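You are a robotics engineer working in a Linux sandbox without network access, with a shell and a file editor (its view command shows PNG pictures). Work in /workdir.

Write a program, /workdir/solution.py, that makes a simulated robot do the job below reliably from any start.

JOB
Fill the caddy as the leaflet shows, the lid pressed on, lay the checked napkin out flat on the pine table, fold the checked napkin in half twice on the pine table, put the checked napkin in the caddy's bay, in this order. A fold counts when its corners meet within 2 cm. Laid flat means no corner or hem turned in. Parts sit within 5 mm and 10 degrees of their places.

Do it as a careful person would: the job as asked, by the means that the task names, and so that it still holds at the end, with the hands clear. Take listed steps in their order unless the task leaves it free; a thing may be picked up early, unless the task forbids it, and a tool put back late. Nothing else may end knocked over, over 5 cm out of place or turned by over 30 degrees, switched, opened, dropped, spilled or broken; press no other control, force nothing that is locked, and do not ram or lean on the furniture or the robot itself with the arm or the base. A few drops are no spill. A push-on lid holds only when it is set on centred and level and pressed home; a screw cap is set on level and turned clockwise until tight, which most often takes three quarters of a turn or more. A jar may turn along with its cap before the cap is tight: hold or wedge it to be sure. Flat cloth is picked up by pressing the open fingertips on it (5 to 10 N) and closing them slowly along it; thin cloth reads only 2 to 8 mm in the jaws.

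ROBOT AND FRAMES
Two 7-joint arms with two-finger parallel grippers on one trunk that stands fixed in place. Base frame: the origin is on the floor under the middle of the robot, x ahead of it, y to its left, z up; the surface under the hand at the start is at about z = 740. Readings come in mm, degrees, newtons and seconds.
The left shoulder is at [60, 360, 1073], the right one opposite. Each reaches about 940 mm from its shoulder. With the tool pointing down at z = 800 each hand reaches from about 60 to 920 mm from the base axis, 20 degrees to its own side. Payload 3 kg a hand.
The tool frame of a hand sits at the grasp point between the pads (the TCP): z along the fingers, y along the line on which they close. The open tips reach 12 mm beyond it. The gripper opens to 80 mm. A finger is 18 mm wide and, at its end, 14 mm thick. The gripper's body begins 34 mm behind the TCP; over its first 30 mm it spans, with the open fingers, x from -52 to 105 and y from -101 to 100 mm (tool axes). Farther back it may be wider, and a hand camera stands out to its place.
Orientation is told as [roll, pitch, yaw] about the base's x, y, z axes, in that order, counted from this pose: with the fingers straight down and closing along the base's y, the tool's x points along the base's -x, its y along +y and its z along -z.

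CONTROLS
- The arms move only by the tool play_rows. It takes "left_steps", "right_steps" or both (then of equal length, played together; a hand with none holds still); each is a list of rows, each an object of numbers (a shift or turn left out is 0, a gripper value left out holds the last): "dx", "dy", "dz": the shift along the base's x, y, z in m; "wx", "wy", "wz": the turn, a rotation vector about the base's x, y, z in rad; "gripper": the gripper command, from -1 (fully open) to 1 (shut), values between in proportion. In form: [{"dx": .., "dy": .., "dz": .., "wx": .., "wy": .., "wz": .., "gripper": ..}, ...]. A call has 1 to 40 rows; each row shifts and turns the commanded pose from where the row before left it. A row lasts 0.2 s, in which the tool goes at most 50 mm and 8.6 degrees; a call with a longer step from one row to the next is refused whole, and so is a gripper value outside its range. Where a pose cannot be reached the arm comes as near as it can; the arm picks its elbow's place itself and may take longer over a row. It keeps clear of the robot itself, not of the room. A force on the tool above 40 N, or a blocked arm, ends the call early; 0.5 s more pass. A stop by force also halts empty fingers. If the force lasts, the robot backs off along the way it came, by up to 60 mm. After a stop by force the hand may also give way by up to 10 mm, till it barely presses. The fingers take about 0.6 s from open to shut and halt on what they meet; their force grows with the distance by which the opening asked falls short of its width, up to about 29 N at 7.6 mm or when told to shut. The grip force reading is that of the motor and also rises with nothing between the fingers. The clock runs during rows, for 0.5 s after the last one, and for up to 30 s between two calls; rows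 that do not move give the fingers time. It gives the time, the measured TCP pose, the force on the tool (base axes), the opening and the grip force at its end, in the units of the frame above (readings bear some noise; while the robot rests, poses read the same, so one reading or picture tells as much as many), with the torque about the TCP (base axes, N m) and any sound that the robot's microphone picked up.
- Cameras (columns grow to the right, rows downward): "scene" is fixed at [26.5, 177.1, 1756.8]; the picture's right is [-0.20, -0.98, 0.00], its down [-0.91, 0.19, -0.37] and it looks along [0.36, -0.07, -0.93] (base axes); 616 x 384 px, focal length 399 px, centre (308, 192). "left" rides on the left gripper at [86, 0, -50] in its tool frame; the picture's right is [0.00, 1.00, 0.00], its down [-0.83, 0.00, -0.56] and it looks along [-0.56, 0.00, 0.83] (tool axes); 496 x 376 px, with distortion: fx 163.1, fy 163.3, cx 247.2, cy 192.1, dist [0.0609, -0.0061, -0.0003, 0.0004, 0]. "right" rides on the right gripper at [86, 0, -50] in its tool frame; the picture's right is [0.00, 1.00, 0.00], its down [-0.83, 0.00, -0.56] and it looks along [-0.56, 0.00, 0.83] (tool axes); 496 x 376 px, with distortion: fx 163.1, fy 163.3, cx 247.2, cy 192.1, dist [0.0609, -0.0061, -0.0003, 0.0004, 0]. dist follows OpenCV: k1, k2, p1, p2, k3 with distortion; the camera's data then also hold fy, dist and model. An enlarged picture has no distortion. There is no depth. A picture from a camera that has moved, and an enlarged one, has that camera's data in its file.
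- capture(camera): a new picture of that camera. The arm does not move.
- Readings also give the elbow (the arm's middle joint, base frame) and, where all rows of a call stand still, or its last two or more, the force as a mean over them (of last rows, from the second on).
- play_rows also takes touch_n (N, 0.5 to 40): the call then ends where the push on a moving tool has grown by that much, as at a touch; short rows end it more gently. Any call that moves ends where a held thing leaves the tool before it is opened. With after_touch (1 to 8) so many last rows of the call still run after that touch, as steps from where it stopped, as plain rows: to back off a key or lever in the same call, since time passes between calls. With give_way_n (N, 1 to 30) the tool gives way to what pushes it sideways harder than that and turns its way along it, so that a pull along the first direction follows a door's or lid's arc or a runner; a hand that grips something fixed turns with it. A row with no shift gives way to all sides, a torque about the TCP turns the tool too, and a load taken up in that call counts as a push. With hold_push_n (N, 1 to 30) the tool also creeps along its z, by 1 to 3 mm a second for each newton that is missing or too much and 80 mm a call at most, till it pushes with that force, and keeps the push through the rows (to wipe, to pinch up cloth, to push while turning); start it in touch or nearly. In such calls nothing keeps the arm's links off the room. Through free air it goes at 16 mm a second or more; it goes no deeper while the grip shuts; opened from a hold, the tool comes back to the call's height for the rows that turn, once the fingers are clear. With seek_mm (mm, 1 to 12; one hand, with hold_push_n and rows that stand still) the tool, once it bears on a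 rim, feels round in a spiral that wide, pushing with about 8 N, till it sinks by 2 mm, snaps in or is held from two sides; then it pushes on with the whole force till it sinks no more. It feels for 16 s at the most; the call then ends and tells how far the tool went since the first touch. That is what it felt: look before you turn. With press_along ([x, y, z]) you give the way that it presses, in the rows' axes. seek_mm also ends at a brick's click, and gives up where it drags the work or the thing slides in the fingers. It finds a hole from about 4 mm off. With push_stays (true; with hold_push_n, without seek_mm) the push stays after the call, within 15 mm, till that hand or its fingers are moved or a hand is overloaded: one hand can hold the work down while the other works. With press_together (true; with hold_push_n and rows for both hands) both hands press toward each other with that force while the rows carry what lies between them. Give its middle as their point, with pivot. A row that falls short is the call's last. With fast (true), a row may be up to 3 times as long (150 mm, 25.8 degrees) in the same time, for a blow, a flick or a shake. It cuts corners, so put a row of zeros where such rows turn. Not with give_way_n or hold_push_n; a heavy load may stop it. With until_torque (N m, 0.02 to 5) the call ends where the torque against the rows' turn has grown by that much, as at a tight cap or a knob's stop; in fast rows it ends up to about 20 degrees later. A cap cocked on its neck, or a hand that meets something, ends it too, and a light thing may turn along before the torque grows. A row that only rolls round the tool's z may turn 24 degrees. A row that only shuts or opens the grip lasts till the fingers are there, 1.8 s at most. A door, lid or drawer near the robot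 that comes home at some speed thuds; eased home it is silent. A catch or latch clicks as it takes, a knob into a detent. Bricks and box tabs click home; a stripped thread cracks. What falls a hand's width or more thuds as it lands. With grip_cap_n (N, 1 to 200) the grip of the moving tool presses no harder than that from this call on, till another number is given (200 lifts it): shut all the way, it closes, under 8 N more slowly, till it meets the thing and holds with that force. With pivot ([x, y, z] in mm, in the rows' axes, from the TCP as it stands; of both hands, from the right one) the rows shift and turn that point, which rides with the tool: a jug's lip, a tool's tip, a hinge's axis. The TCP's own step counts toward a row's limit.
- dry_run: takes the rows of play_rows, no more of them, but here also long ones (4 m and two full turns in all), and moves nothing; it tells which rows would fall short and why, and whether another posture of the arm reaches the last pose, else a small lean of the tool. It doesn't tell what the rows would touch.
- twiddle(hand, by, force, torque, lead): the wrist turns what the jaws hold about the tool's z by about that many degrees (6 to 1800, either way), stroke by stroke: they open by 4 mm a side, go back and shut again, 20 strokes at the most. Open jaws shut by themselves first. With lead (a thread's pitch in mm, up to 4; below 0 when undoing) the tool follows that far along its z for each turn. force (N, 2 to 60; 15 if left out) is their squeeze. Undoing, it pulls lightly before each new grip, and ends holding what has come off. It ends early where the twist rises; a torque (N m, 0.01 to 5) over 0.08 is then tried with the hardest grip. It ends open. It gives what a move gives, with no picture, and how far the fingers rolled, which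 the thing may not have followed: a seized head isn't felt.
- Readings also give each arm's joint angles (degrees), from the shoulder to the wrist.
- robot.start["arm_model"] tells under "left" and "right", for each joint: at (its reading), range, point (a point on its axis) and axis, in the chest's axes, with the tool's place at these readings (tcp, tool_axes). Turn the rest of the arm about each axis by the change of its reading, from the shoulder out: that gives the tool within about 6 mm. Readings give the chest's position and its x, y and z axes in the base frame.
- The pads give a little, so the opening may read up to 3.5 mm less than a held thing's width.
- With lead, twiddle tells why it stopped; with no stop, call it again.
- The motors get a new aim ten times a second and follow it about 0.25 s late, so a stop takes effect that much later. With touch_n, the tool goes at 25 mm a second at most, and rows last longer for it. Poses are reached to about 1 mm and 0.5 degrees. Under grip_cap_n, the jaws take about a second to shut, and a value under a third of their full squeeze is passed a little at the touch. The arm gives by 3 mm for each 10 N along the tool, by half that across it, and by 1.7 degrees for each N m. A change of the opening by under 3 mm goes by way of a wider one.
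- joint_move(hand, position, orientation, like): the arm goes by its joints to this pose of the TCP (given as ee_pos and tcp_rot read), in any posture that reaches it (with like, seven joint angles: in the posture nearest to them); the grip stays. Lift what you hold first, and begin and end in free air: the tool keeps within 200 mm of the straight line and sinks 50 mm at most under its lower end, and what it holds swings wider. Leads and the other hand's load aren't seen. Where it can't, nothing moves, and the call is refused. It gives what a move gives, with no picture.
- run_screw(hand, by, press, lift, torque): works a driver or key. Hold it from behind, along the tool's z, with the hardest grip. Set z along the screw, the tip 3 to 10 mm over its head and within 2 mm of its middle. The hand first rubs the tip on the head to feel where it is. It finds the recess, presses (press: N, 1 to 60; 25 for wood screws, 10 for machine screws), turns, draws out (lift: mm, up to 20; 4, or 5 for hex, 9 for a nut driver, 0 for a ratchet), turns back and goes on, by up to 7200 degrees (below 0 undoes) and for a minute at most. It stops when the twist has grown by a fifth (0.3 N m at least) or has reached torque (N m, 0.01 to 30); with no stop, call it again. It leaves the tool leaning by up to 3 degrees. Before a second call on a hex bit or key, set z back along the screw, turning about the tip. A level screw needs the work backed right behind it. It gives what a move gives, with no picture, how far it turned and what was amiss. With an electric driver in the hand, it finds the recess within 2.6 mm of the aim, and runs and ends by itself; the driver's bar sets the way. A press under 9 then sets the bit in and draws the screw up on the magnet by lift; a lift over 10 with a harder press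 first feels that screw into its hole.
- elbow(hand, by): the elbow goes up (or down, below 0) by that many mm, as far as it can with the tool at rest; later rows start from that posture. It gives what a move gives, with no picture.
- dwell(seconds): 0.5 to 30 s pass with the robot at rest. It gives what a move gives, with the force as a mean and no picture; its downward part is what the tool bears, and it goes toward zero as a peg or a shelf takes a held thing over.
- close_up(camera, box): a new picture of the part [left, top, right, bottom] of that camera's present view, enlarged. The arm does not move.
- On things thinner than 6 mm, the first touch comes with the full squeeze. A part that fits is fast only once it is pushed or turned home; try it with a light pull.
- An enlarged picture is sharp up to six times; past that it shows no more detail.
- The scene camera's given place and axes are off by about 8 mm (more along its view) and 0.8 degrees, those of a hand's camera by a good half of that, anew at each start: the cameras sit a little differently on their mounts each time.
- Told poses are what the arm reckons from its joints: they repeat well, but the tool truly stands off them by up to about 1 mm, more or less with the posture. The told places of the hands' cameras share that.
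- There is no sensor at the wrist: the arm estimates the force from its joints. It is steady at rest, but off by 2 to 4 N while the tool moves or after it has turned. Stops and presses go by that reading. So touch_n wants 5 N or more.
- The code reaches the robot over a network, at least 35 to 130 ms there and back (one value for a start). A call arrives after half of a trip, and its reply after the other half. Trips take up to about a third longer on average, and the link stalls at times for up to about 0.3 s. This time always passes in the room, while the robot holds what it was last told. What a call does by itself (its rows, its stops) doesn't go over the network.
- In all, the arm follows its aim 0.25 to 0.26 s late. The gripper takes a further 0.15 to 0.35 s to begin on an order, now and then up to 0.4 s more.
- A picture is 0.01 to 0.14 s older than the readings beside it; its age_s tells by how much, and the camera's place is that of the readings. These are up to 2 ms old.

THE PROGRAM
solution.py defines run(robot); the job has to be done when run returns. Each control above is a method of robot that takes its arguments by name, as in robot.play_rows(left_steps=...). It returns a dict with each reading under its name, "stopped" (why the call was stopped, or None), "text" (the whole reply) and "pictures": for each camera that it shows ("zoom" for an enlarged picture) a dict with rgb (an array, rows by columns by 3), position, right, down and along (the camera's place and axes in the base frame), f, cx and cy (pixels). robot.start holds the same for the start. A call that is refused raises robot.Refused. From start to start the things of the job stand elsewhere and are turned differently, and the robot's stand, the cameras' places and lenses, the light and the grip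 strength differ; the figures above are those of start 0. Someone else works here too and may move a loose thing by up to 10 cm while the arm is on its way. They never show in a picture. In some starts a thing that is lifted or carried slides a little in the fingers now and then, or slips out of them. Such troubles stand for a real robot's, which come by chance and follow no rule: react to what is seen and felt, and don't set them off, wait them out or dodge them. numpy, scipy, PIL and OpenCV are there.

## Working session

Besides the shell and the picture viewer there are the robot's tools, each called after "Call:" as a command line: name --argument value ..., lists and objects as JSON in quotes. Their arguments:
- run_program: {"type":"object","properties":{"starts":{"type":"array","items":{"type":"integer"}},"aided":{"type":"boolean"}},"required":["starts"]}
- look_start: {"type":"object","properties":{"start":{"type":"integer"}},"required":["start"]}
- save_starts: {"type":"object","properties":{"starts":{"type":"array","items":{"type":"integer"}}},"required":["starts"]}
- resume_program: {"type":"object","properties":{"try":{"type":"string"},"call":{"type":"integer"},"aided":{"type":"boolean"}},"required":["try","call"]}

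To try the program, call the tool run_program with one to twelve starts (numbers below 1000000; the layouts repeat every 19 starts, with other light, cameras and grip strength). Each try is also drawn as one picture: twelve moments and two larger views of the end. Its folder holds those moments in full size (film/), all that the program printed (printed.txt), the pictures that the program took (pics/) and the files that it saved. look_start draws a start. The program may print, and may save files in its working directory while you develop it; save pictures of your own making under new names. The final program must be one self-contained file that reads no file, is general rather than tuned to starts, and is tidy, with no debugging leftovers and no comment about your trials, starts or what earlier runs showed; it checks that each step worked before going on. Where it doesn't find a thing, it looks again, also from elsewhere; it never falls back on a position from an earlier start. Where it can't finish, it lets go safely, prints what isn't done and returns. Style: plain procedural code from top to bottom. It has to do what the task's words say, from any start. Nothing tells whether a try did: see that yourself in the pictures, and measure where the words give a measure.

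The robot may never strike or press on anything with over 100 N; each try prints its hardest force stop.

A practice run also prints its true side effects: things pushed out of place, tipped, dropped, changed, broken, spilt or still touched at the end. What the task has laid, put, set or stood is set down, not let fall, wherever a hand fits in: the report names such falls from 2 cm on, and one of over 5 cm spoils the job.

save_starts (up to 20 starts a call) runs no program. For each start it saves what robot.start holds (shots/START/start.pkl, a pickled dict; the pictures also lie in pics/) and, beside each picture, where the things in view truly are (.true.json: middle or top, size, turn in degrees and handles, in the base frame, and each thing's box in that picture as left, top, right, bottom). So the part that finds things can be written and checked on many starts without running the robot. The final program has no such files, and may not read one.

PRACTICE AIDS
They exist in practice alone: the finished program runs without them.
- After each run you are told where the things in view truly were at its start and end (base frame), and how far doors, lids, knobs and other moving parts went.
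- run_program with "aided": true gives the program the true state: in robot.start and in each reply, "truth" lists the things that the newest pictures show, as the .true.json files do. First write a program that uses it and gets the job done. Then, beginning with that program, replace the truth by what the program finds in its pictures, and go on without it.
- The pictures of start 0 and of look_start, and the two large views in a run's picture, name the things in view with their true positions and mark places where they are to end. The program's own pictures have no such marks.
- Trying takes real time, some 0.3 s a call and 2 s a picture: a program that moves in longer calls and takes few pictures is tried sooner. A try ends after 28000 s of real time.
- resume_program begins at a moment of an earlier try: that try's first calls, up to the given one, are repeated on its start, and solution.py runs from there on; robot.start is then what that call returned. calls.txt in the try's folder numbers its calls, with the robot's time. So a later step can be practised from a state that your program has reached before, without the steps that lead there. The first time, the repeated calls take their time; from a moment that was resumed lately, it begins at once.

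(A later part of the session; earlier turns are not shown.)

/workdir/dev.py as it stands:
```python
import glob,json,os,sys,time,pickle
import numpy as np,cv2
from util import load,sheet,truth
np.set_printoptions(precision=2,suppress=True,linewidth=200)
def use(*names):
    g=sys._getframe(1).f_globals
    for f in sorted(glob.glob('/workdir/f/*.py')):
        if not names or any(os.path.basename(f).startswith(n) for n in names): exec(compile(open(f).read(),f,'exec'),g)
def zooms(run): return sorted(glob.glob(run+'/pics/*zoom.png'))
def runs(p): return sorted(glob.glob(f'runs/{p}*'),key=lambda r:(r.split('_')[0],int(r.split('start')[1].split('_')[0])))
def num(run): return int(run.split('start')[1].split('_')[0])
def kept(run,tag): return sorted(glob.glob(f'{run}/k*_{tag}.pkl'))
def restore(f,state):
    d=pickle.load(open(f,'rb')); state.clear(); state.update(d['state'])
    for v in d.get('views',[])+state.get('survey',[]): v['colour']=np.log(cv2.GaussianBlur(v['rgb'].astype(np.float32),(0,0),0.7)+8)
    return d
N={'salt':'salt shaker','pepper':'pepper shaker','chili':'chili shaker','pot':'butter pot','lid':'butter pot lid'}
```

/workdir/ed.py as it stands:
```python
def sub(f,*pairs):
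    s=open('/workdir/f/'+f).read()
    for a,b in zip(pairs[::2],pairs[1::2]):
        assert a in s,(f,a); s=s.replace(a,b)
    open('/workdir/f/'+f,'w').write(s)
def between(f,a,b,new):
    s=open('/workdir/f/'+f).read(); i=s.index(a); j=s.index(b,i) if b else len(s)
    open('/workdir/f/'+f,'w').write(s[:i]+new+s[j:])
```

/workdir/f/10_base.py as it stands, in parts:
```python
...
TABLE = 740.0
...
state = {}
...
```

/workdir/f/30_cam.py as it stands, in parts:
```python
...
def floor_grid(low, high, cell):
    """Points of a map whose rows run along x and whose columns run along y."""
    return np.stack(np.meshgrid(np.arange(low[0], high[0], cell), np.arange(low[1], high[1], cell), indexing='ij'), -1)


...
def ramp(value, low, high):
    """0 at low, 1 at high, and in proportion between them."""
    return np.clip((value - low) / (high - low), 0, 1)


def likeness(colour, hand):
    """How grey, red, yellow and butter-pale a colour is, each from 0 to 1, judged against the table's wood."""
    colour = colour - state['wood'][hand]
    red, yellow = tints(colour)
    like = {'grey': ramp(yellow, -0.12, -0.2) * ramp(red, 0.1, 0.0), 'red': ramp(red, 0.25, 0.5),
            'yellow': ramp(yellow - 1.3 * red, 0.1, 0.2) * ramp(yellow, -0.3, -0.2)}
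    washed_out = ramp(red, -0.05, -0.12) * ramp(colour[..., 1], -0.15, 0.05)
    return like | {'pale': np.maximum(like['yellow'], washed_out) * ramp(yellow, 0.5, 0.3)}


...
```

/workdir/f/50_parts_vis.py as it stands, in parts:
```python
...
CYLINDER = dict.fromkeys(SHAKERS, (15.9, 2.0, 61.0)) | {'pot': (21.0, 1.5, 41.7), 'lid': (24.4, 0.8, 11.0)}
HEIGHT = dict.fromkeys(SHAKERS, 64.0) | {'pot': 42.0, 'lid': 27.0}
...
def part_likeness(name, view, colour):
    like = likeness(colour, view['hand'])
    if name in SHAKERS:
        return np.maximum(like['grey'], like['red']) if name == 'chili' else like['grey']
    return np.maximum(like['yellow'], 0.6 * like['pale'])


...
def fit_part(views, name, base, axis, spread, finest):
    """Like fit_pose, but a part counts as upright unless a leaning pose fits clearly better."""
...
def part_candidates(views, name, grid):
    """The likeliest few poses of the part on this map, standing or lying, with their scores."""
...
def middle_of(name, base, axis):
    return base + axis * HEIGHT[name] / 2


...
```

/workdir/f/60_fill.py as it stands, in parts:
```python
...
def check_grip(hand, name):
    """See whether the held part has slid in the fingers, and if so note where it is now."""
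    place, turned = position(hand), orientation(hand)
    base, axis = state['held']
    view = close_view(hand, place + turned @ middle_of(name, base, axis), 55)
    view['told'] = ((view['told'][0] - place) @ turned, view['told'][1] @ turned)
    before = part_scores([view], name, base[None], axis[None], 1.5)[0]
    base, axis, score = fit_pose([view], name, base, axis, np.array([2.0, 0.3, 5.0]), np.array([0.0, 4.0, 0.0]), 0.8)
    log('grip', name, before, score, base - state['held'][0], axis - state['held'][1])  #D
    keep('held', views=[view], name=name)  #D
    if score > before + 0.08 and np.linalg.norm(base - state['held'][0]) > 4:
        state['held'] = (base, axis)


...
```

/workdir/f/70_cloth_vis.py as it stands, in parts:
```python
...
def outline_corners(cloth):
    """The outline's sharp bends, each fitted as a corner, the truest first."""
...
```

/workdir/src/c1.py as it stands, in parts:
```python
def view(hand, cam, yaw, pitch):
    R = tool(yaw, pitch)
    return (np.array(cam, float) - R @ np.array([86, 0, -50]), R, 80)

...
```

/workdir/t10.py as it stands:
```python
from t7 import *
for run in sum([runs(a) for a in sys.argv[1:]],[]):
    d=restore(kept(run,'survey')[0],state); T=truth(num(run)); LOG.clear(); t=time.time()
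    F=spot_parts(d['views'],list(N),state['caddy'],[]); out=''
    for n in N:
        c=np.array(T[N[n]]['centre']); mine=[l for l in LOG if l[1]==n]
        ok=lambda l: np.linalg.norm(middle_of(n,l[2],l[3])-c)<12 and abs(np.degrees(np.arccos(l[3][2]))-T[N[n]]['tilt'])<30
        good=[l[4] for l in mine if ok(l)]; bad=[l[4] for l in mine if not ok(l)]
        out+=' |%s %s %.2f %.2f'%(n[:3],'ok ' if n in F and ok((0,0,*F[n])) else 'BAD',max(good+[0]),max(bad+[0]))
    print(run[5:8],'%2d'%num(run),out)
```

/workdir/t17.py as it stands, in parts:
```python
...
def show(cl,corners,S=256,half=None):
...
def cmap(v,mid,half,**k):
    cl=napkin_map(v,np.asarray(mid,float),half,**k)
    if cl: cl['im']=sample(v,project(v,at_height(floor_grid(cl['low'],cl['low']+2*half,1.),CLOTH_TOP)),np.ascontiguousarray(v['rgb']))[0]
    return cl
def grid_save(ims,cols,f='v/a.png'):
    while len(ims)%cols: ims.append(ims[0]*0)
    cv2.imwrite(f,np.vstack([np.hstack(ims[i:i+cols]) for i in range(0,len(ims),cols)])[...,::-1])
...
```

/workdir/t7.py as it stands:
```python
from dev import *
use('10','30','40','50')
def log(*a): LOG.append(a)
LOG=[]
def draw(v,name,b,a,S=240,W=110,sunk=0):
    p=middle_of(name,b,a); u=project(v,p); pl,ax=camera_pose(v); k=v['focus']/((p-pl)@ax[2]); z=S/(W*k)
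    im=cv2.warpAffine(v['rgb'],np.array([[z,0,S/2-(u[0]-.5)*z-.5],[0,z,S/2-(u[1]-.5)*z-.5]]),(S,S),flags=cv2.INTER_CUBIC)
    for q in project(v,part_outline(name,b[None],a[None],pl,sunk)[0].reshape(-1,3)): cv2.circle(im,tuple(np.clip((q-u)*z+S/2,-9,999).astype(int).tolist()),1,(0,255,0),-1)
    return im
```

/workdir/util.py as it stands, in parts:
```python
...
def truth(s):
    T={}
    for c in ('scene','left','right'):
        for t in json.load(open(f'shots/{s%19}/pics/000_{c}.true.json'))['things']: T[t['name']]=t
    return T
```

```bash
cd /workdir; cat f/50_parts_vis.py; cat > t18.py <<'E'
from t7 import *
ims=[]
for f in kept('runs/013_start9','fin'):
    d=restore(f,state)
    if d['name']!='lid': continue
    print(f,d['base'],d['axis'],state['wood'],state['mount'])
    for v in d['views']: ims.append(draw(v,'lid',d['base'],d['axis'],S=300,W=90))
    if len(ims)>=6: break
cv2.imwrite('v/a.png',np.vstack([np.hstack(ims[i:i+3]) for i in range(0,len(ims),3)])[...,::-1])
E
python3 t18.py
```

```text
# ---------------------------------------------------------------- finding the parts

# A part's pose is the middle of its base and its axis. Its shape is a cylinder (radius, lower end, upper end), its
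# whole height, and a ring that shows on top (radius, height): the cap's dome, the butter, the knob.
SHAKERS = ('salt', 'pepper', 'chili')
CYLINDER = dict.fromkeys(SHAKERS, (15.9, 2.0, 61.0)) | {'pot': (21.0, 1.5, 41.7), 'lid': (24.4, 0.8, 11.0)}
HEIGHT = dict.fromkeys(SHAKERS, 64.0) | {'pot': 42.0, 'lid': 27.0}
RING = dict.fromkeys(SHAKERS, (15.9, 60.5)) | {'pot': (18.0, 41.0), 'lid': (8.0, 25.0)}
BOARD = 12.0


def dot(a, b):
    return (a * b).sum(-1, keepdims=True)


def part_outline(name, base, axis, eye, sunk=0.0):
    """For each pose, as the eye sees it: the outline and the top ring with their ways outward, and the flank."""
    radius, low, high = CYLINDER[name]
    low = max(low, sunk)
    base, axis = base[:, None], axis[:, None]
    rise = dot(eye - base, axis)
    near = eye - base - rise * axis
    away = np.sqrt(dot(near, near)) + 1e-6
    near = near / away
    side = np.cross(axis, near)
    graze = np.arccos(np.minimum(radius / away, 1))
    share = np.linspace(-0.95, 0.95, 20)[:, None]

    def spoke(angle):
        return np.cos(angle) * near + np.sin(angle) * side

    points, outward = [], []
    for height, sign in ((low, -1), (high, 1)):
        arc = spoke(np.where(sign * (rise - height) > 0, np.pi + share * (np.pi - graze), share * graze))
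        points += [base + height * axis + radius * arc,
                   base + (low + (share + 1) / 2 * (high - low)) * axis + radius * spoke(sign * graze)]
        outward += [arc + sign * axis, spoke(sign * graze + 0 * share)]
    points.append(base + RING[name][1] * axis + RING[name][0] * spoke(np.pi * share))
    outward.append(spoke(np.pi * share) - np.cos(np.pi * share) * axis)
    flank = base + radius * spoke(0.6 * graze * share) + (low + np.resize([0.15, 0.35, 0.55], (20, 1)) * (high - low)) * axis
    return np.stack(points, 1), np.stack(outward, 1), flank


def part_likeness(name, view, colour):
    like = likeness(colour, view['hand'])
    if name in SHAKERS:
        return np.maximum(like['grey'], like['red']) if name == 'chili' else like['grey']
    return np.maximum(like['yellow'], 0.6 * like['pale'])


def part_scores(views, name, base, axis, margin, sunk=0.0):
    """How well each pose of the part agrees with the views, from 0 to 1: its edges, its top and its flank's colour."""
    shape, seen, colour, weight = np.zeros((4, len(base)))
    for view in views:
        eye = camera_pose(view)[0]
        points, outward, flank = part_outline(name, base, axis, eye, sunk)
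        pixels = project(view, points)
        inner, inside = sample(view, project(view, points - margin * outward))
        if not inside.any():
            continue
        outer, _ = sample(view, project(view, points + margin * outward))
        length = np.linalg.norm(np.gradient(pixels, axis=2), axis=-1) + 1e-6
        length[:, :4] *= 0.65 / length[:, :4].sum((1, 2), keepdims=True)
        length[:, 4] *= 0.35 / length[:, 4].sum(1, keepdims=True)
        length *= inside
        share = length.sum((1, 2))
        difference = np.stack([(inner - outer).mean(-1), *(2 * tint for tint in tints(inner - outer))], -1)
        step = np.tanh(np.linalg.norm(difference, axis=-1) / 0.35)
        contrast = part_likeness(name, view, inner) - part_likeness(name, view, outer)
        crown = (base + RING[name][1] * axis)[:, None]
        crown = crown + (points[:, 4] - crown) * np.resize([0.3, 0.75, 0.55], (20, 1)) + axis[:, None]
        top = likeness(sample(view, project(view, crown))[0], view['hand'])
        body = sample(view, project(view, flank))[0]
        like = likeness(body, view['hand'])
        if name in SHAKERS:
            contrast[:, 4] = part_likeness('salt', view, inner[:, 4]) - part_likeness('salt', view, outer[:, 4])
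            beside = sample(view, project(view, points[:, :4] + 8 * outward[:, :4]))[0]
            light = ramp(body[..., 1].mean(1) - np.median(beside[..., 1], (1, 2)), -0.6, -0.2)
            red = like['red'].mean(1)
            top = top['grey'].mean(1) ** 2
            own = red if name == 'chili' else (1 - red) ** 3 * (light if name == 'salt' else 1 - light)
        else:
            contrast[:, 4] = step[:, 4]
            top, own = top['pale' if name == 'pot' else 'yellow'].mean(1), part_likeness(name, view, body).mean(1)
        aslant = share ** 4 * ramp(dot(eye - base, axis)[:, 0] / np.linalg.norm(eye - base, axis=1), 0.97, 0.88)
        shape += (length * (0.55 * step + 0.45 * contrast)).sum((1, 2)) * (0.4 + 0.6 * top)
        seen, colour, weight = seen + share, colour + aslant * own, weight + aslant
    return shape / np.maximum(seen, min(len(views), 1.5)) * (0.4 + 0.6 * (colour + 0.07) / (weight + 0.1))


def fit_pose(views, name, base, axis, spread, lean, finest, sunk=0.0):
    """The best pose near the given one, by a search that narrows round its best tries; and its score."""
    random = np.random.default_rng(1)
    mean, scatter = np.zeros(6), np.diag(np.append(spread * np.ones(3), np.radians(lean) * np.ones(3)) ** 2)
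    for margin in np.geomspace(max(0.7 * np.max(spread), finest), finest, 11):
        tries = random.multivariate_normal(mean, scatter, 110)
        axes = axis + np.cross(tries[:, 3:], axis)
        axes /= np.sqrt(dot(axes, axes))
        bases = base + CYLINDER[name][2] * 0.7 * (axis - axes) + tries[:, :3]
        best = np.argsort(-part_scores(views, name, bases, axes, margin, sunk))[:15]
        scatter = 0.35 * scatter + 0.65 * (tries[best] - mean).T @ (tries[best] - mean) / len(best)
        mean = tries[best].mean(0)
    base, axis = bases[best].mean(0), unit(axes[best].mean(0))
    return base, axis, part_scores(views, name, base[None], axis[None], max(finest, 1.5), sunk)[0]


def fit_part(views, name, base, axis, spread, finest):
    """Like fit_pose, but a part counts as upright unless a leaning pose fits clearly better."""
    free = fit_pose(views, name, base, axis, spread, 2 * spread, finest)
    if min(axis[2], free[1][2]) < 0.7:
        return free
    level = fit_pose(views, name, base + 0.7 * CYLINDER[name][2] * (axis - UP), UP, spread, 0.0, finest)
    return free if free[1][2] < np.cos(np.radians(9)) and free[2] > level[2] + 0.02 else level


def part_candidates(views, name, grid):
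    """The likeliest few poses of the part on this map, standing or lying, with their scores."""
    radius, _, high = CYLINDER[name]

    def peaks(z, kinds, count):
        layers = [sample(view, project(view, at_height(grid, z))) for view in views]
        likes = [(likeness(colour, view['hand']), inside) for view, (colour, inside) in zip(views, layers)]
        spots = []
        for kind in kinds:
            like = sum(like[kind] * inside for like, inside in likes) / np.maximum(sum(inside for _, inside in likes), 1)
            solid = cv2.blur(like, (5, 5) if name in SHAKERS else (9, 9)) ** 2 - 0.6 * cv2.blur(like, (19, 19))
            best = (solid == cv2.dilate(solid, np.ones((3, 3)))) & (solid > 0.08)
            spots.append(grid[best][np.argsort(-solid[best])[:count // len(kinds)]])
        return (np.concatenate(spots)[:, None] + floor_grid((-4, -4), (5, 5), 4.0).reshape(-1, 2)).reshape(-1, 2)

    tops = {'pot': ('pale', 'yellow'), 'lid': ('yellow',)}.get(name, ('grey',))
    seeds = [(at_height(peaks(z + high, tops, 20), z), UP) for z in TABLE + np.array([0, BOARD, 2 * BOARD])]
    if name != 'lid':
        flanks = {'pot': ('yellow',), 'chili': ('red', 'grey')}.get(name, ('grey',))
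        spots = at_height(peaks(TABLE + radius + 4, flanks, 16), TABLE + radius + 4)
        seeds += [(spots[::2] - along * high * axis, axis) for along in (0.35, 0.7)
                  for axis in at_height(toward(np.arange(0, 360, 30)).T, 0.0)]
    bases = np.concatenate([base for base, _ in seeds])
    axes = np.concatenate([np.broadcast_to(axis, base.shape) for base, axis in seeds])
    scores = part_scores(views, name, bases, axes, 4.0) * (0.8 + 0.2 * axes[:, 2]) if len(bases) else np.zeros(1)
    fits = []
    while len(fits) < 4 and scores.max() > max([0.15] + [0.55 * fit[2] for fit in fits]):
        best = np.argmax(scores)
        fits.append(fit_part(views, name, bases[best], axes[best], 5.0, 1.5))
        scores[(np.linalg.norm(bases - bases[best], axis=1) < 30) & (axes @ axes[best] > 0.5)] = 0
    return fits


def middle_of(name, base, axis):
    return base + axis * HEIGHT[name] / 2


def spot_parts(views, names, around, taken):
    """Poses of the named parts, each place going to the part that fits it best."""
    grid = floor_grid((225, around[1] - 480), around[:2] + [280, 480], 4.0)
    fits = [(score, name, base, axis) for name in names for base, axis, score in part_candidates(views, name, grid)]
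    found, taken = {}, list(taken)
    for score, name, base, axis in sorted(fits, key=lambda fit: -fit[0]):
        middle = middle_of(name, base, axis)
        log('   cand', name, base, axis, score)  #D
        if score > 0.3 and name not in found and all(np.linalg.norm((middle - place)[:2]) > 26 for place in taken):
            found[name] = (base, axis)
            taken.append(middle)
    return found


runs/013_start9/k21_fin.pkl [ 421.13 -393.68  738.47] [-0.26  0.24  0.94] {'right': array([5.46, 5.26, 4.95]), 'left': array([5.5 , 5.35, 5.07])} {'left': array([-0.38,  2.78,  3.48,  0.43, -0.18,  0.31]), 'right': array([ -4.11,  -1.67, -10.34,   0.13,  -0.52,   0.46])}
runs/013_start9/k24_fin.pkl [ 422.87 -400.45  740.11] [-0.36 -0.17  0.92] {'right': array([5.46, 5.26, 4.95]), 'left': array([5.5 , 5.35, 5.07])} {'left': array([-0.38,  2.78,  3.48,  0.43, -0.18,  0.31]), 'right': array([ -4.11,  -1.67, -10.34,   0.13,  -0.52,   0.46])}
```

View /workdir/v/a.png

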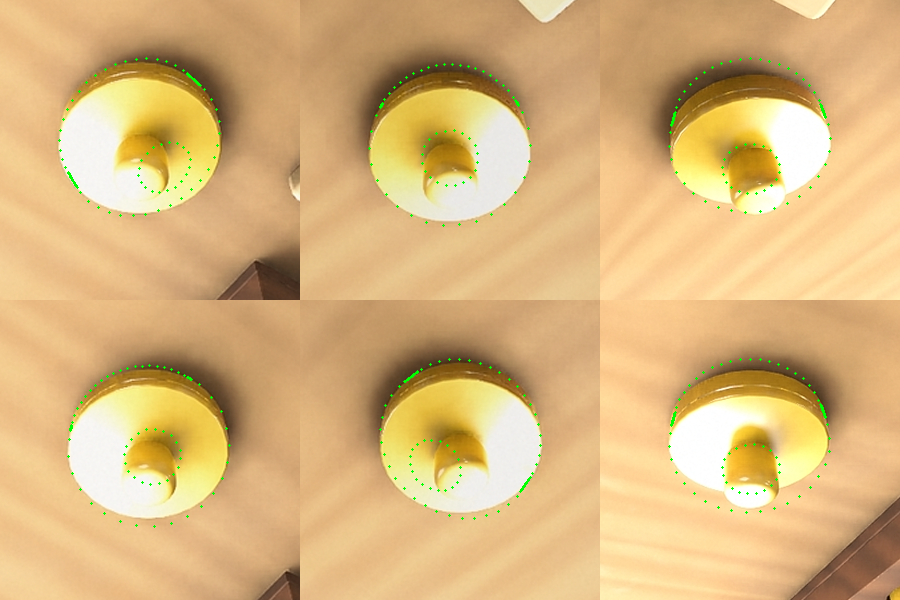

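```bash
cd /workdir; cat > t19.py <<'E'
from t7 import *
import sys
# refit all saved inspections, compare with the start's truth
rows=[]
for run in runs('013')+runs('012')+runs('011'):
    T=truth(num(run))
    for f in kept(run,'insp'):
        d=restore(f,state); name=d['name']
        if name not in sys.argv[1:]: continue
        views=d['views']; middle=middle_of(name,d['base'],d['axis'])
        fits=part_candidates(views,name,floor_grid(middle[:2]-48,middle[:2]+49,4.0))
        if not fits: print(run,'none'); continue
        b,a,s=max(fits,key=lambda fit: fit[2]-0.003*np.linalg.norm(middle_of(name,*fit[:2])-middle))
        b,a,s=fit_part(views,name,b,a,2.5,0.6)
        t=T[N[name]]
        print(run[5:],f[-13:-9],name,'err',middle_of(name,b,a)-t['centre'],'axis',a,'was',d['axis'],'%.2f'%s, 'true z',t['centre'][2])
E
python3 - <<'E'
from ed import *
sub('30_cam.py','''    """How grey, red, yellow and butter-pale a colour is, each from 0 to 1, judged against the table's wood."""
    colour = colour - state['wood'][hand]
''','''    """How grey, red, yellow and butter-pale a colour is, each from 0 to 1, judged against the table's wood."""
    glare = ramp(colour[..., :2].min(-1), 5.49, 5.54) * ramp(colour[..., 1] - state['wood'][hand][1], 0.08, 0.16)
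    colour = colour - state['wood'][hand]
''',"like | {'pale': np.maximum(like['yellow'], washed_out) * ramp(yellow, 0.5, 0.3)}","like | {'pale': np.maximum(like['yellow'], washed_out) * ramp(yellow, 0.5, 0.3), 'glare': glare}")
sub('50_parts_vis.py',"return np.maximum(like['yellow'], 0.6 * like['pale'])","return np.maximum(like['yellow'], np.maximum(0.6 * like['pale'], 0.8 * like['glare']))",
"top, own = top['pale' if name == 'pot' else 'yellow'].mean(1), part_likeness(name, view, body).mean(1)",
"top = np.maximum(top['pale' if name == 'pot' else 'yellow'], 0.9 * top['glare']).mean(1)\n            own = part_likeness(name, view, body).mean(1)",
"    return shape / np.maximum(seen, min(len(views), 1.5)) * (0.4 + 0.6 * (colour + 0.07) / (weight + 0.1))",
"    lowest = base[:, 2] + np.minimum(0, HEIGHT[name] * axis[:, 2]) - CYLINDER[name][0] * np.linalg.norm(axis[:, :2], axis=1)\n    possible = np.where(base[:, 2] < TABLE / 2, 1, ramp(lowest, TABLE - 35, TABLE - 3))\n    return possible * shape / np.maximum(seen, min(len(views), 1.5)) * (0.4 + 0.6 * (colour + 0.07) / (weight + 0.1))")
E
python3 t19.py lid
```

```text
013_start0 /k20 lid err [-0.36 -0.54  0.79] axis [0. 0. 1.] was [-0.29 -0.    0.96] 0.84 true z 753.0
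013_start1 /k20 lid err [-0.96  0.49  1.57] axis [0. 0. 1.] was [-0.18 -0.2   0.96] 0.73 true z 753.0
013_start4 /k26 lid err [0.13 0.41 0.28] axis [0. 0. 1.] was [0. 0. 1.] 0.89 true z 765.0
013_start5 /k20 lid err [-0.47 -0.06 -0.1 ] axis [0. 0. 1.] was [0. 0. 1.] 0.89 true z 753.0
013_start7 /k23 lid err [ 0.73 -0.88 -0.12] axis [0. 0. 1.] was [0. 0. 1.] 0.83 true z 753.0
013_start8 /k20 lid err [-0.52  0.43  0.08] axis [0. 0. 1.] was [0. 0. 1.] 0.84 true z 765.0
013_start9 /k20 lid err [-0.83 -0.03  0.34] axis [0. 0. 1.] was [-0.26  0.24  0.94] 0.65 true z 753.0
013_start9 /k23 lid err [ 0.55 -8.33  0.06] axis [0. 0. 1.] was [-0.36 -0.17  0.92] 0.68 true z 753.0
013_start9 /k27 lid err [ 58.37 103.67  30.13] axis [0.31 0.33 0.89] was [ 0.71 -0.13  0.7 ] 0.62 true z 753.0
013_start9 /k30 lid err [10.85 -8.39 -2.35] axis [0. 0. 1.] was [-0.28  0.26  0.92] 0.66 true z 753.0
013_start9 /k33 lid err [55.07 97.86 31.06] axis [0. 0. 1.] was [0.69 0.18 0.7 ] 0.50 true z 753.0
013_start9 /k36 lid err [ 9.86 -7.35 -0.72] axis [0. 0. 1.] was [-0.28  0.26  0.93] 0.71 true z 753.0
013_start9 /k39 lid err [ 51.81 107.76  28.02] axis [-0.07  0.77  0.63] was [ 0.72 -0.18  0.67] 0.61 true z 753.0
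013_start9 /k42 lid err [ 9.98 -5.88 -0.94] axis [0. 0. 1.] was [-0.47 -0.15  0.87] 0.77 true z 753.0
013_start15 /k20 lid err [-0.7   1.13  0.72] axis [0. 0. 1.] was [-0.34 -0.27  0.9 ] 0.81 true z 753.0
013_start15 /k23 lid err [0.04 1.39 0.08] axis [0. 0. 1.] was [-0.39 -0.25  0.89] 0.80 true z 753.0
013_start15 /k27 lid err [-43.86 280.86  31.5 ] axis [-0.31  0.66  0.69] was [-0.39  0.64  0.66] 0.70 true z 753.0
013_start15 /k31 lid err [ 5.97  6.21 -0.81] axis [0. 0. 1.] was [-0.47 -0.04  0.88] 0.69 true z 753.0
013_start16 /k20 lid err [-0.79  1.32  0.9 ] axis [0. 0. 1.] was [-0.24  0.1   0.97] 0.82 true z 765.0
013_start16 /k24 lid err [114.19  58.37  31.71] axis [0.58 0.11 0.81] was [0.39 0.   0.92] 0.83 true z 765.0
013_start17 /k20 lid err [-0.39 -0.49 -0.81] axis [-0.07 -0.28  0.96] was [-0.08 -0.3   0.95] 0.92 true z 760.0
012_start3 /k20 lid err [ 1.38  0.86 -0.78] axis [-0.33  0.04  0.94] was [-0.35  0.03  0.94] 0.83 true z 760.0
012_start3 /k22 lid err [ 1.6   0.97 -0.35] axis [-0.3   0.01  0.95] was [-0.33  0.02  0.94] 0.90 true z 760.0
012_start3 /k26 lid err [159.21 -12.53  22.92] axis [-0.12  0.72  0.68] was [ 0.43 -0.56  0.71] 0.69 true z 760.0
012_start3 /k30 lid err [ 1.41  0.   -0.22] axis [-0.31  0.02  0.95] was [-0.3   0.02  0.96] 0.90 true z 760.0
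012_start4 /k23 lid err [ 0.26  0.62 -0.27] axis [0. 0. 1.] was [0. 0. 1.] 0.90 true z 765.0
012_start7 /k20 lid err [ 0.55 -0.67  0.02] axis [0. 0. 1.] was [0. 0. 1.] 0.86 true z 753.0
012_start12 /k23 lid err [ 1.32  0.52 -0.43] axis [0. 0. 1.] was [0. 0. 1.] 0.87 true z 765.0
012_start14 /k23 lid err [-0.76 -1.11 -1.39] axis [0. 0. 1.] was [0. 0. 1.] 0.80 true z 753.0
011_start2 /k24 lid err [ 0.81  1.4  -0.67] axis [-0.02 -0.25  0.97] was [-0.02 -0.25  0.97] 0.86 true z 760.0
011_start3 /k24 lid err [ 1.12 -0.58  0.17] axis [-0.34  0.02  0.94] was [-0.33  0.03  0.94] 0.90 true z 760.0
011_start5 /k24 lid err [-0.77  0.02 -0.57] axis [0. 0. 1.] was [0. 0. 1.] 0.90 true z 753.0
011_start6 /k24 lid err [2.08 0.1  0.74] axis [0. 0. 1.] was [0. 0. 1.] 0.88 true z 765.0
011_start9 /k24 lid err [-1.01  0.35  0.88] axis [0. 0. 1.] was [0. 0. 1.] 0.70 true z 753.0
011_start17 /k24 lid err [-0.54  0.65 -1.31] axis [-0.07 -0.25  0.97] was [-0.16 -0.32  0.93] 0.86 true z 760.0
011_start18 /k24 lid err [ 0.32  0.16 -0.45] axis [-0.25 -0.22  0.94] was [-0.24 -0.24  0.94] 0.87 true z 762.0
```

```bash
cd /workdir; python3 - <<'E'
from ed import *
sub('50_parts_vis.py',"possible = np.where(base[:, 2] < TABLE / 2, 1, ramp(lowest, TABLE - 35, TABLE - 3))","possible = ramp(lowest - views[0].get('floor', TABLE), -35, -3)")
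sub('60_fill.py',"    view['told'] = ((view['told'][0] - place) @ turned, view['told'][1] @ turned)\n","    view.update(told=((view['told'][0] - place) @ turned, view['told'][1] @ turned), floor=-np.inf)\n")
E
(python3 t19.py pot salt pepper chili | grep 013 | awk '{$1=$1};1' | cut -c1-120 > /tmp/a.txt) & python3 t10.py 013 2>&1 | tail -30; wait; cat /tmp/a.txt
```

```text
013  0  |sal ok  0.88 0.73 |pep ok  0.81 0.00 |chi ok  0.83 0.00 |pot ok  0.91 0.61 |lid ok  0.87 0.69
013  1  |sal ok  0.84 0.00 |pep ok  0.78 0.46 |chi ok  0.84 0.00 |pot ok  0.84 0.56 |lid ok  0.78 0.64
013  4  |sal ok  0.80 0.00 |pep ok  0.73 0.41 |chi ok  0.82 0.00 |pot ok  0.85 0.58 |lid ok  0.78 0.66
013  5  |sal ok  0.67 0.32 |pep ok  0.68 0.00 |chi ok  0.62 0.29 |pot ok  0.75 0.62 |lid ok  0.75 0.62
013  7  |sal ok  0.64 0.41 |pep ok  0.68 0.00 |chi ok  0.58 0.29 |pot ok  0.70 0.51 |lid ok  0.64 0.54
013  8  |sal ok  0.80 0.71 |pep ok  0.83 0.00 |chi ok  0.85 0.00 |pot ok  0.85 0.57 |lid ok  0.85 0.60
013  9  |sal ok  0.73 0.34 |pep ok  0.79 0.00 |chi ok  0.86 0.00 |pot ok  0.85 0.52 |lid ok  0.73 0.64
013 15  |sal ok  0.80 0.00 |pep ok  0.70 0.58 |chi ok  0.85 0.00 |pot ok  0.88 0.55 |lid ok  0.80 0.65
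013 16  |sal ok  0.82 0.00 |pep ok  0.82 0.00 |chi ok  0.79 0.00 |pot ok  0.79 0.54 |lid ok  0.79 0.64
013 17  |sal ok  0.88 0.00 |pep ok  0.81 0.00 |chi ok  0.88 0.00 |pot ok  0.86 0.60 |lid ok  0.91 0.65
013_start0 /k04 salt err [ 0.28 -0.35 0.11] axis [0. 0. 1.] was [0. 0. 1.] 0.89 true z 772.0
013_start0 /k08 pepper err [ 0.49 -0.29 0.61] axis [0. 0. 1.] was [0. 0. 1.] 0.82 true z 784.0
013_start0 /k12 chili err [ 0.25 -0.23 0.52] axis [0. 0. 1.] was [0. 0. 1.] 0.93 true z 772.0
013_start0 /k16 pot err [ 0.27 0.05 -0.04] axis [0. 0. 1.] was [0. 0. 1.] 0.96 true z 761.0
013_start1 /k04 salt err [-0.23 0.24 1.24] axis [0. 0. 1.] was [0. 0. 1.] 0.80 true z 784.0
013_start1 /k08 pepper err [-0.58 0.26 1.53] axis [0. 0. 1.] was [0. 0. 1.] 0.88 true z 772.0
013_start1 /k12 chili err [-0.46 0.08 1.31] axis [0. 0. 1.] was [0. 0. 1.] 0.86 true z 772.0
013_start1 /k16 pot err [ 0.4 -1.4 -0.17] axis [-0.18 -0.31 0.93] was [-0.18 -0.31 0.93] 0.94 true z 766.0
013_start4 /k04 salt err [-0.34 0.35 0.54] axis [0. 0. 1.] was [0. 0. 1.] 0.82 true z 784.0
013_start4 /k07 salt err [-2.91 64.35 0.62] axis [0. 0. 1.] was [0. 0. 1.] 0.86 true z 784.0
013_start4 /k11 pepper err [0.28 0.55 0.34] axis [0. 0. 1.] was [0. 0. 1.] 0.90 true z 772.0
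013_start4 /k15 chili err [0.39 0.29 0.24] axis [0. 0. 1.] was [0. 0. 1.] 0.78 true z 784.0
013_start4 /k19 pot err [ 0.12 0.52 -0.09] axis [0. 0. 1.] was [0. 0. 1.] 0.97 true z 761.0
013_start4 /k22 pot err [-4.2 3.25 -0.6 ] axis [0. 0. 1.] was [0. 0. 1.] 0.97 true z 761.0
013_start5 /k04 salt err [-0.71 0.17 0.14] axis [0. 0. 1.] was [0. 0. 1.] 0.83 true z 784.0
013_start5 /k08 pepper err [-0.68 -0.15 0.78] axis [0. 0. 1.] was [0. 0. 1.] 0.87 true z 772.0
013_start5 /k12 chili err [-0.86 0.04 0.57] axis [0. 0. 1.] was [0. 0. 1.] 0.73 true z 772.0
013_start5 /k16 pot err [-0.48 0.21 -1.7 ] axis [-0.41 -0.01 0.91] was [-0.41 -0.01 0.91] 0.90 true z 767.0
013_start7 /k04 salt err [ 1.79 -0.83 0.38] axis [0. 0. 1.] was [0. 0. 1.] 0.85 true z 784.0
013_start7 /k08 pepper err [ 2.06 -1.35 0.91] axis [0. 0. 1.] was [0. 0. 1.] 0.83 true z 772.0
013_start7 /k11 pepper err [3.16 7.35 0.45] axis [0. 0. 1.] was [0. 0. 1.] 0.85 true z 772.0
013_start7 /k15 chili err [ 1.62 -0.51 0.39] axis [0. 0. 1.] was [0. 0. 1.] 0.82 true z 784.0
013_start7 /k19 pot err [ 0.56 0.16 -1.84] axis [0. 0. 1.] was [0. 0. 1.] 0.88 true z 773.0
013_start8 /k04 salt err [-0.31 0.02 0.04] axis [0. 0. 1.] was [0. 0. 1.] 0.92 true z 772.0
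013_start8 /k08 pepper err [-0.22 -0.06 0.58] axis [0. 0. 1.] was [0. 0. 1.] 0.72 true z 784.0
013_start8 /k12 chili err [-0.36 0.35 -0.23] axis [0. 0. 1.] was [0. 0. 1.] 0.88 true z 772.0
013_start8 /k16 pot err [-0.52 0.42 -0.74] axis [0. 0. 1.] was [0. 0. 1.] 0.86 true z 761.0
013_start9 /k04 salt err [-1.28 0.19 1.72] axis [0. 0. 1.] was [0. 0. 1.] 0.65 true z 772.0
013_start9 /k08 pepper err [-0.82 -0.1 0.52] axis [0. 0. 1.] was [0. 0. 1.] 0.78 true z 772.0
013_start9 /k12 chili err [0.13 0.35 0.48] axis [0. 0. 1.] was [0. 0. 1.] 0.87 true z 784.0
013_start9 /k16 pot err [-0.9 0.09 -0.33] axis [0. 0. 1.] was [0. 0. 1.] 0.86 true z 773.0
013_start15 /k04 salt err [ 0.35 0.66 -0.2 ] axis [0. 0. 1.] was [0. 0. 1.] 0.69 true z 772.0
013_start15 /k08 pepper err [-0.34 1.05 0.81] axis [0. 0. 1.] was [0. 0. 1.] 0.79 true z 772.0
013_start15 /k12 chili err [-0.29 0.89 0.19] axis [0. 0. 1.] was [0. 0. 1.] 0.89 true z 784.0
013_start15 /k16 pot err [ 0.2 0.41 -0.48] axis [0. 0. 1.] was [0. 0. 1.] 0.96 true z 761.0
013_start16 /k04 salt err [-0.98 0.1 0.31] axis [0. 0. 1.] was [0. 0. 1.] 0.90 true z 772.0
013_start16 /k08 pepper err [-0.72 0.07 -0.29] axis [0. 0. 1.] was [0. 0. 1.] 0.82 true z 772.0
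013_start16 /k12 chili err [-1.08 0.12 0.16] axis [0. 0. 1.] was [0. 0. 1.] 0.93 true z 772.0
013_start16 /k16 pot err [-0.76 0.43 1.41] axis [0. 0. 1.] was [0. 0. 1.] 0.88 true z 773.0
013_start17 /k04 salt err [ 0.28 -0.52 1.25] axis [0. 0. 1.] was [0. 0. 1.] 0.87 true z 784.0
013_start17 /k08 pepper err [-0.31 0.17 0.45] axis [0. 0. 1.] was [0. 0. 1.] 0.90 true z 784.0
013_start17 /k12 chili err [ 0.62 0.89 -0.38] axis [0. 0. 1.] was [0. 0. 1.] 0.87 true z 772.0
013_start17 /k16 pot err [ 0.61 1.73 -0.53] axis [0. 0. 1.] was [0. 0. 1.] 0.91 true z 773.0
```

```bash
cd /workdir; ls src; grep -n "hold_push" src/*.py | cut -c1-220; for s in 1 5 7 16 4 15; do echo == $s; sed -n '/FILLED/,$p' runs/013_start$s/log.txt | grep -v "  dry\|corner\|hover" | sed 's/ \+/ /g; s/\.0\b//g; s/\[-\?[0-9.]*,-\?[0-9.]*,-\?[0-9.]*\] F/ F/g' | cut -c1-170 | tail -9; done
```

```text
c1.py
e1.py
e2.py
e3.py
e4.py
e5.py
e6.py
ids.py
lib.py
src/e1.py:14:    r = call('play_rows', left_steps=[row()] * 3 + [row(g=g) for g in np.linspace(27, 0, 10)] + [row()] * 3, hold_push_n=7); rep('shut'); print(r['text'])
src/e2.py:4:    r = call('play_rows', **{hand + '_steps': [row()] * 4 + [row(g=g) for g in np.linspace(g0, 0, n + 1)[1:]] + [row()] * 2}, hold_push_n=push); rep('shut', hand); print('real', time.time()-t)
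src/lib.py:112:        call('play_rows', **{h + '_steps': rows}, hold_push_n=push); rep('shut', h)
== 1
 210.8 #147 R[535.8,106,820.6] F[1.1,0.4,-1.5] g80 
 212.4 #149 L[456,305.3,759.6] F[1.3,-3.2,0] g56 R[536.5,109.8,760.9] F[0,-2,0.3] g56 
 213.6 #150 L[456.2,304.3,753.5] F[-0.2,0.5,10.3] g56.2 R[536.1,109.9,753.5] F[-1.1,-1.1,4.2] g56 
 222.8 #151 L[457,304.5,753.8] F[1.2,-1.5,4.6] g1.9 R[535.4,109.7,753.5] F[0.6,-1.1,3.8] g1.9 
 224 #152 L[456.6,305.2,776] F[0.7,-2.5,-1.8] g1.9 R[535,109.5,775.3] F[1.7,-2.5,-1.8] g1.9 
 224 pinch [1.9, 1.9]
 225.6 #153 L[455.9,305,876.1] F[1.4,-1,-0.6] g1.9 R[535.1,109.6,875.5] F[1.8,-0.7,-1] g1.9 
 228 #154 L[579.3,361.2,1091.3] F[-0.4,-8.2,-1.2] g1.8 R[577.3,85.5,1090.9] F[-1.6,4.9,-3.7] g2.1 
 229.3 #155 L[579.5,362.2,1092.2] F[2.8,-3.1,-2.3] g1.8 row 4 (left hand): force changed by as much as was asked {'stopped in row 4 (left hand)': "the force on the tool c
== 5
 186.9 #145 R[578.5,114.6,820] F[-3.2,-0.1,1.9] g79.9 
 188.5 #147 L[438.1,320.9,760.1] F[0.8,1.6,1] g40 R[568.8,117.7,760.1] F[-3.3,-0.7,3.3] g40 
 189.6 #148 L[438.3,321.2,753.1] F[1.1,2.3,3.5] g40 R[569.4,117.9,753.2] F[-3.5,-0.9,5.4] g40 
 194 #149 L[438.6,320.9,753] F[1.5,1.3,6.6] g1.9 R[569.8,118,753.2] F[-2.8,0.7,6.1] g2.2 
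 195.1 #150 L[438.4,320.7,775.8] F[0.2,2.3,-0.3] g1.9 R[569.2,117.5,776.2] F[-3.5,-1,1.1] g2.2 
 195.1 pinch [1.9, 2.2]
 197.3 #151 L[438.3,320.1,875.4] F[2.1,2.6,-0.1] g1.9 R[569.3,117.8,875.9] F[-3,0.4,2.6] g2.2 
 200.8 #152 L[628.2,425,1090.2] F[-0.6,0.2,0.6] g1.9 R[627.4,144.5,1091] F[-2,1.4,-1.5] g2.2 
 202.3 #153 L[627.7,426.8,1090.3] F[0.1,-2.1,0.5] g1.9 R[626.5,142.8,1091.7] F[-0.5,3.5,-0.2] g2.2 row 4 (right hand): force changed by as much as was asked {'stopped in 
== 7
 212.1 #167 R[537.7,203.9,819.7] F[-4.2,-0.5,3.3] g80 
 213.6 #169 L[449.9,390.8,760] F[-2.1,1,2] g55.9 R[541,204,760.4] F[-3.6,0.9,2.4] g55.9 
 214.7 #170 L[450.4,391.5,753.2] F[-1.5,-1.4,9.1] g56.1 R[541.2,203.1,752.8] F[-3.2,-0.2,6.2] g55.9 
 220.1 #171 L[450.4,391.1,753.1] F[-1.4,0.9,5.9] g2.2 R[541,203,752.8] F[-3.8,-0.7,6.2] g1.9 
 221.3 #172 L[449.8,390.8,776.1] F[-1.2,1.6,1.5] g2.2 R[540.3,203.6,776.1] F[-3.1,-0.9,0.7] g1.9 
 221.3 pinch [2.2, 1.9]
 223.4 #173 L[450.3,390.9,875.6] F[-2.4,1.8,0.6] g2.2 R[541.4,202.4,875.1] F[-2.9,0,0.8] g1.9 
 226.3 #174 L[611.9,462.1,1090] F[-2.1,-0.2,0.5] g2.2 R[610.9,182.3,1090] F[-0.6,2.5,0.5] g1.9 
 227.8 #175 L[612.2,465.6,1089.8] F[-1.2,-3.8,0.8] g2.2 R[611,179.7,1090.4] F[-0.4,2.4,-1.2] g1.9 row 5 (right hand): force changed by as much as was asked {'stopped in r
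== 16
 243.2 #179 R[569.9,78.2,820.8] F[-0.3,-0.6,3] g80 
 244.7 #181 L[462.1,275.6,759.2] F[1.2,6.7,1.7] g40 R[570.5,77.6,759.9] F[1,-1.6,3.4] g40 
 245.8 #182 L[462.2,276.1,753.5] F[-0.2,6.1,6.3] g39.8 R[570.2,79,753.1] F[0.1,-3,7.4] g39.9 
 249.9 #183 L[462.5,276.2,753.6] F[-0.2,6.4,6.7] g1.6 R[570.1,78.9,753.4] F[0.6,-1.6,7.3] g2 
 251.1 #184 L[461.5,276.7,775.9] F[1.7,4.7,0.6] g1.6 R[570.1,78.6,775.1] F[-0.3,-1.9,2.6] g2 
 251.1 pinch [1.6, 2]
 252.6 #185 L[461.5,276,876.1] F[2.1,5.5,1] g1.6 R[569,78.8,875.9] F[0,-1.5,2.6] g2 
 255.3 #186 L[569.6,316.1,1090.2] F[-0.7,4.2,1.5] g1.6 R[570.4,35.9,1089.6] F[0.4,-1.5,0.5] g2 
 258.1 #187 L[569.9,332.6,1090.5] F[2.3,-0.8,-1.5] g1.6 R[569.9,19.2,1090.1] F[-0.7,2.4,-0.4] g2 row 11 (left hand): force changed by as much as was asked {'stopped in ro
== 4
 242.4 #183 R[547.2,181.2,820.3] F[0.6,-0.3,-0.2] g79.6 
 244 #185 L[467.6,412.6,759.7] F[-0.3,-0.3,-0.9] g42.1 R[549.5,181.1,759.8] F[1.5,-0.2,0.7] g41.8 
 245.2 #186 L[467.7,411.6,753.2] F[-2.8,-0.7,11.7] g42.1 R[549.5,182.7,753.6] F[1.2,-0.3,4.5] g41.4 
 248.8 #187 L[472.6,395,753.1] F[-1.2,1.8,5.8] g1.8 R[540.9,200.2,753.7] F[2.6,-1.8,2.8] g1.8 
 249.7 #188 R[539.6,199.7,758.6] F[0.8,-0.8,-1.1] g1.8 {'left hand out of reach, approached as far as the arm can': 'row 1 (row 1: the arm would meet the other arm; short
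 249.7 pinch [1.8, 1.8]
 250.5 #189 L[473,394.8,755.1] F[-0.6,-0.3,-1.3] g1.8 R[539.1,200.2,781.5] F[1.6,0.7,-1.8] g1.8 {'left hand out of reach, approached as far as the arm can': 'row 1 (row 1
 253.4 #190 L[576.7,399.5,1090.2] F[0,1.5,-2.1] g1.8 R[578.1,119.7,1090.1] F[0,-2.6,-0.5] g1.8 
 256.1 #191 L[577.2,414,1089.3] F[-0.5,-3.3,0.7] g1.8 R[577.3,104.3,1090.8] F[-0.3,2.7,1] g1.4 row 10 (left hand): force changed by as much as was asked {'stopped in row 
== 15
 304 #237 R[493.7,115,820] F[-0.3,0.4,3.4] g80 
 305.6 #239 L[403.7,329.3,759.9] F[-0.6,0.3,-1.8] g42 R[495.5,118.1,759.5] F[0.9,0,3.3] g42 
 306.8 #240 L[403.6,328.8,753.5] F[-1.4,1.5,7.3] g41.8 R[496.4,119,754.1] F[-0.4,-1.6,8.9] g42 
 309.4 #241 L[409.5,313.1,753.4] F[-8.7,18.8,11.6] g2.1 R[492,131.4,754] F[7.8,-16.4,9.5] g1.7 
 310.6 #242 L[409.1,313.1,775] F[-6.3,15.4,-1] g1.9 R[491.4,131.5,775.9] F[7.1,-14.7,1.2] g1.7 
 310.6 pinch [1.9, 1.7]
 312 #243 L[409.5,312.9,875.3] F[-5.5,15.5,-0.2] g1.9 R[491.5,131.2,875.7] F[7.4,-13,0.9] g1.7 
 314.8 #244 L[589.1,431.9,1090.2] F[1.7,0.6,-1.9] g2.1 R[582.3,160.4,1090.2] F[-3,2.1,4.3] g1.7 
 317.6 #245 L[588.8,448.7,1090.2] F[-0.6,-1.9,0.4] g2.1 R[581.9,143.6,1091] F[2.1,2.5,0.3] g1.7 row 11 (right hand): force changed by as much as was asked {'stopped in ro
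```

```bash
cd /workdir; cat > /tmp/s.py <<'E'
import sys; sys.path.insert(0,'/workdir')
from t17 import *
ims=[]
for run in runs('013'):
    fs=kept(run,'look')
    if not fs: continue
    d=restore(fs[0],state); cl=cmap(d['views'][0],d['middle'],170); cs=outline_corners(cl); im=show(cl,cs,S=340); cv2.putText(im,str(num(run)),(3,20),0,.7,(255,255,0),2); ims.append(im)
grid_save(ims,3)
E
python3 /tmp/s.py
```

```text
(no output)
```

View /workdir/v/a.png

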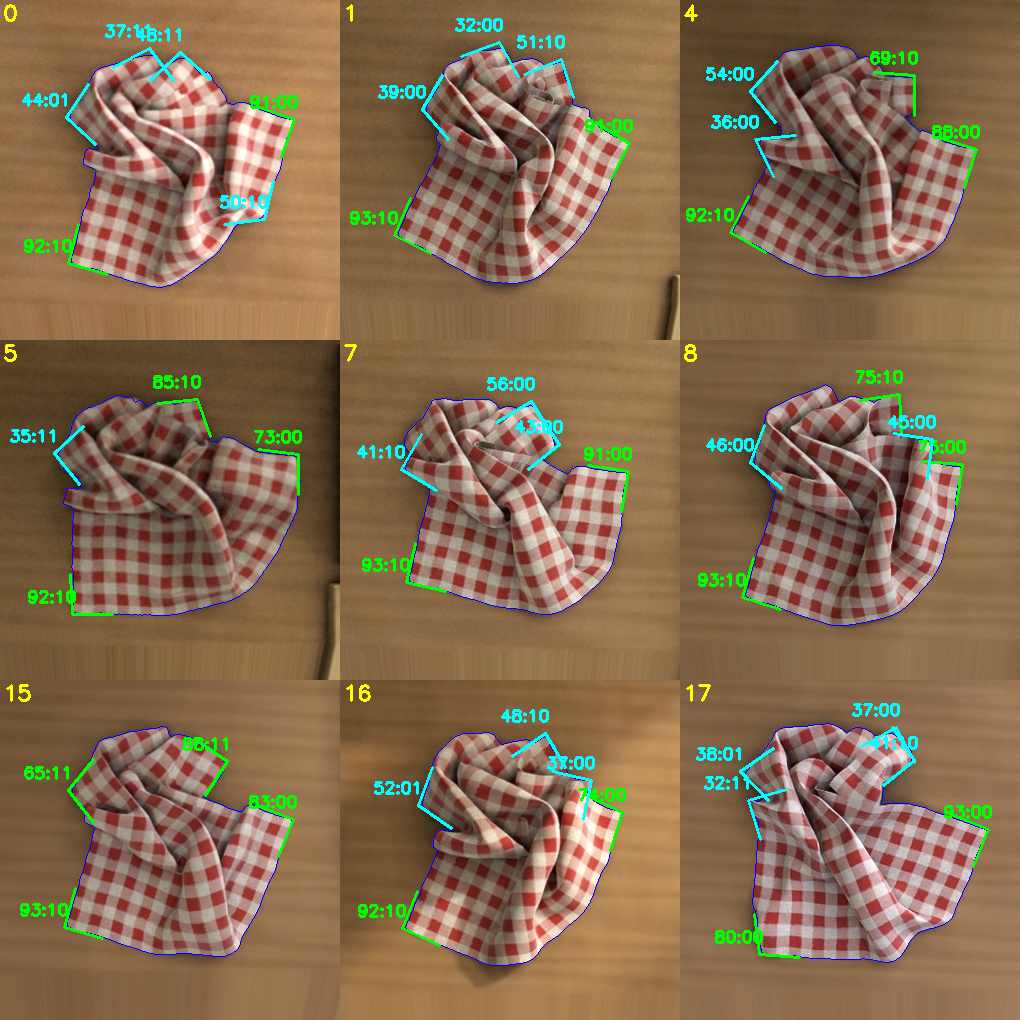

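```bash
cd /workdir; ls runs/013_start1/film runs/013_start1/pics | tail -22; python3 - <<'E'
import cv2,glob,numpy as np
ims=[]
for s in (1,5,7,16,4,15):
    f=sorted(glob.glob(f'runs/013_start{s}/film/*'))[-1]; im=cv2.imread(f); print(f,im.shape); ims.append(cv2.resize(im,(533,400)))
cv2.imwrite('v/a.png',np.vstack([np.hstack(ims[:3]),np.hstack(ims[3:])]))
E
```

```text
143_zoom.json
143_zoom.png
151_zoom.json
151_zoom.png
166_zoom.json
166_zoom.png
167_zoom.json
167_zoom.png
168_zoom.json
168_zoom.png
169_zoom.json
169_zoom.png
170_zoom.json
170_zoom.png
171_zoom.json
171_zoom.png
173_zoom.json
173_zoom.png
176_zoom.json
176_zoom.png
185_scene.json
185_scene.png
runs/013_start1/film/11_230s.png (400, 640, 3)
runs/013_start5/film/11_202s.png (400, 640, 3)
runs/013_start7/film/11_228s.png (400, 640, 3)
runs/013_start16/film/11_258s.png (400, 640, 3)
runs/013_start4/film/11_256s.png (400, 640, 3)
runs/013_start15/film/11_318s.png (400, 640, 3)
```

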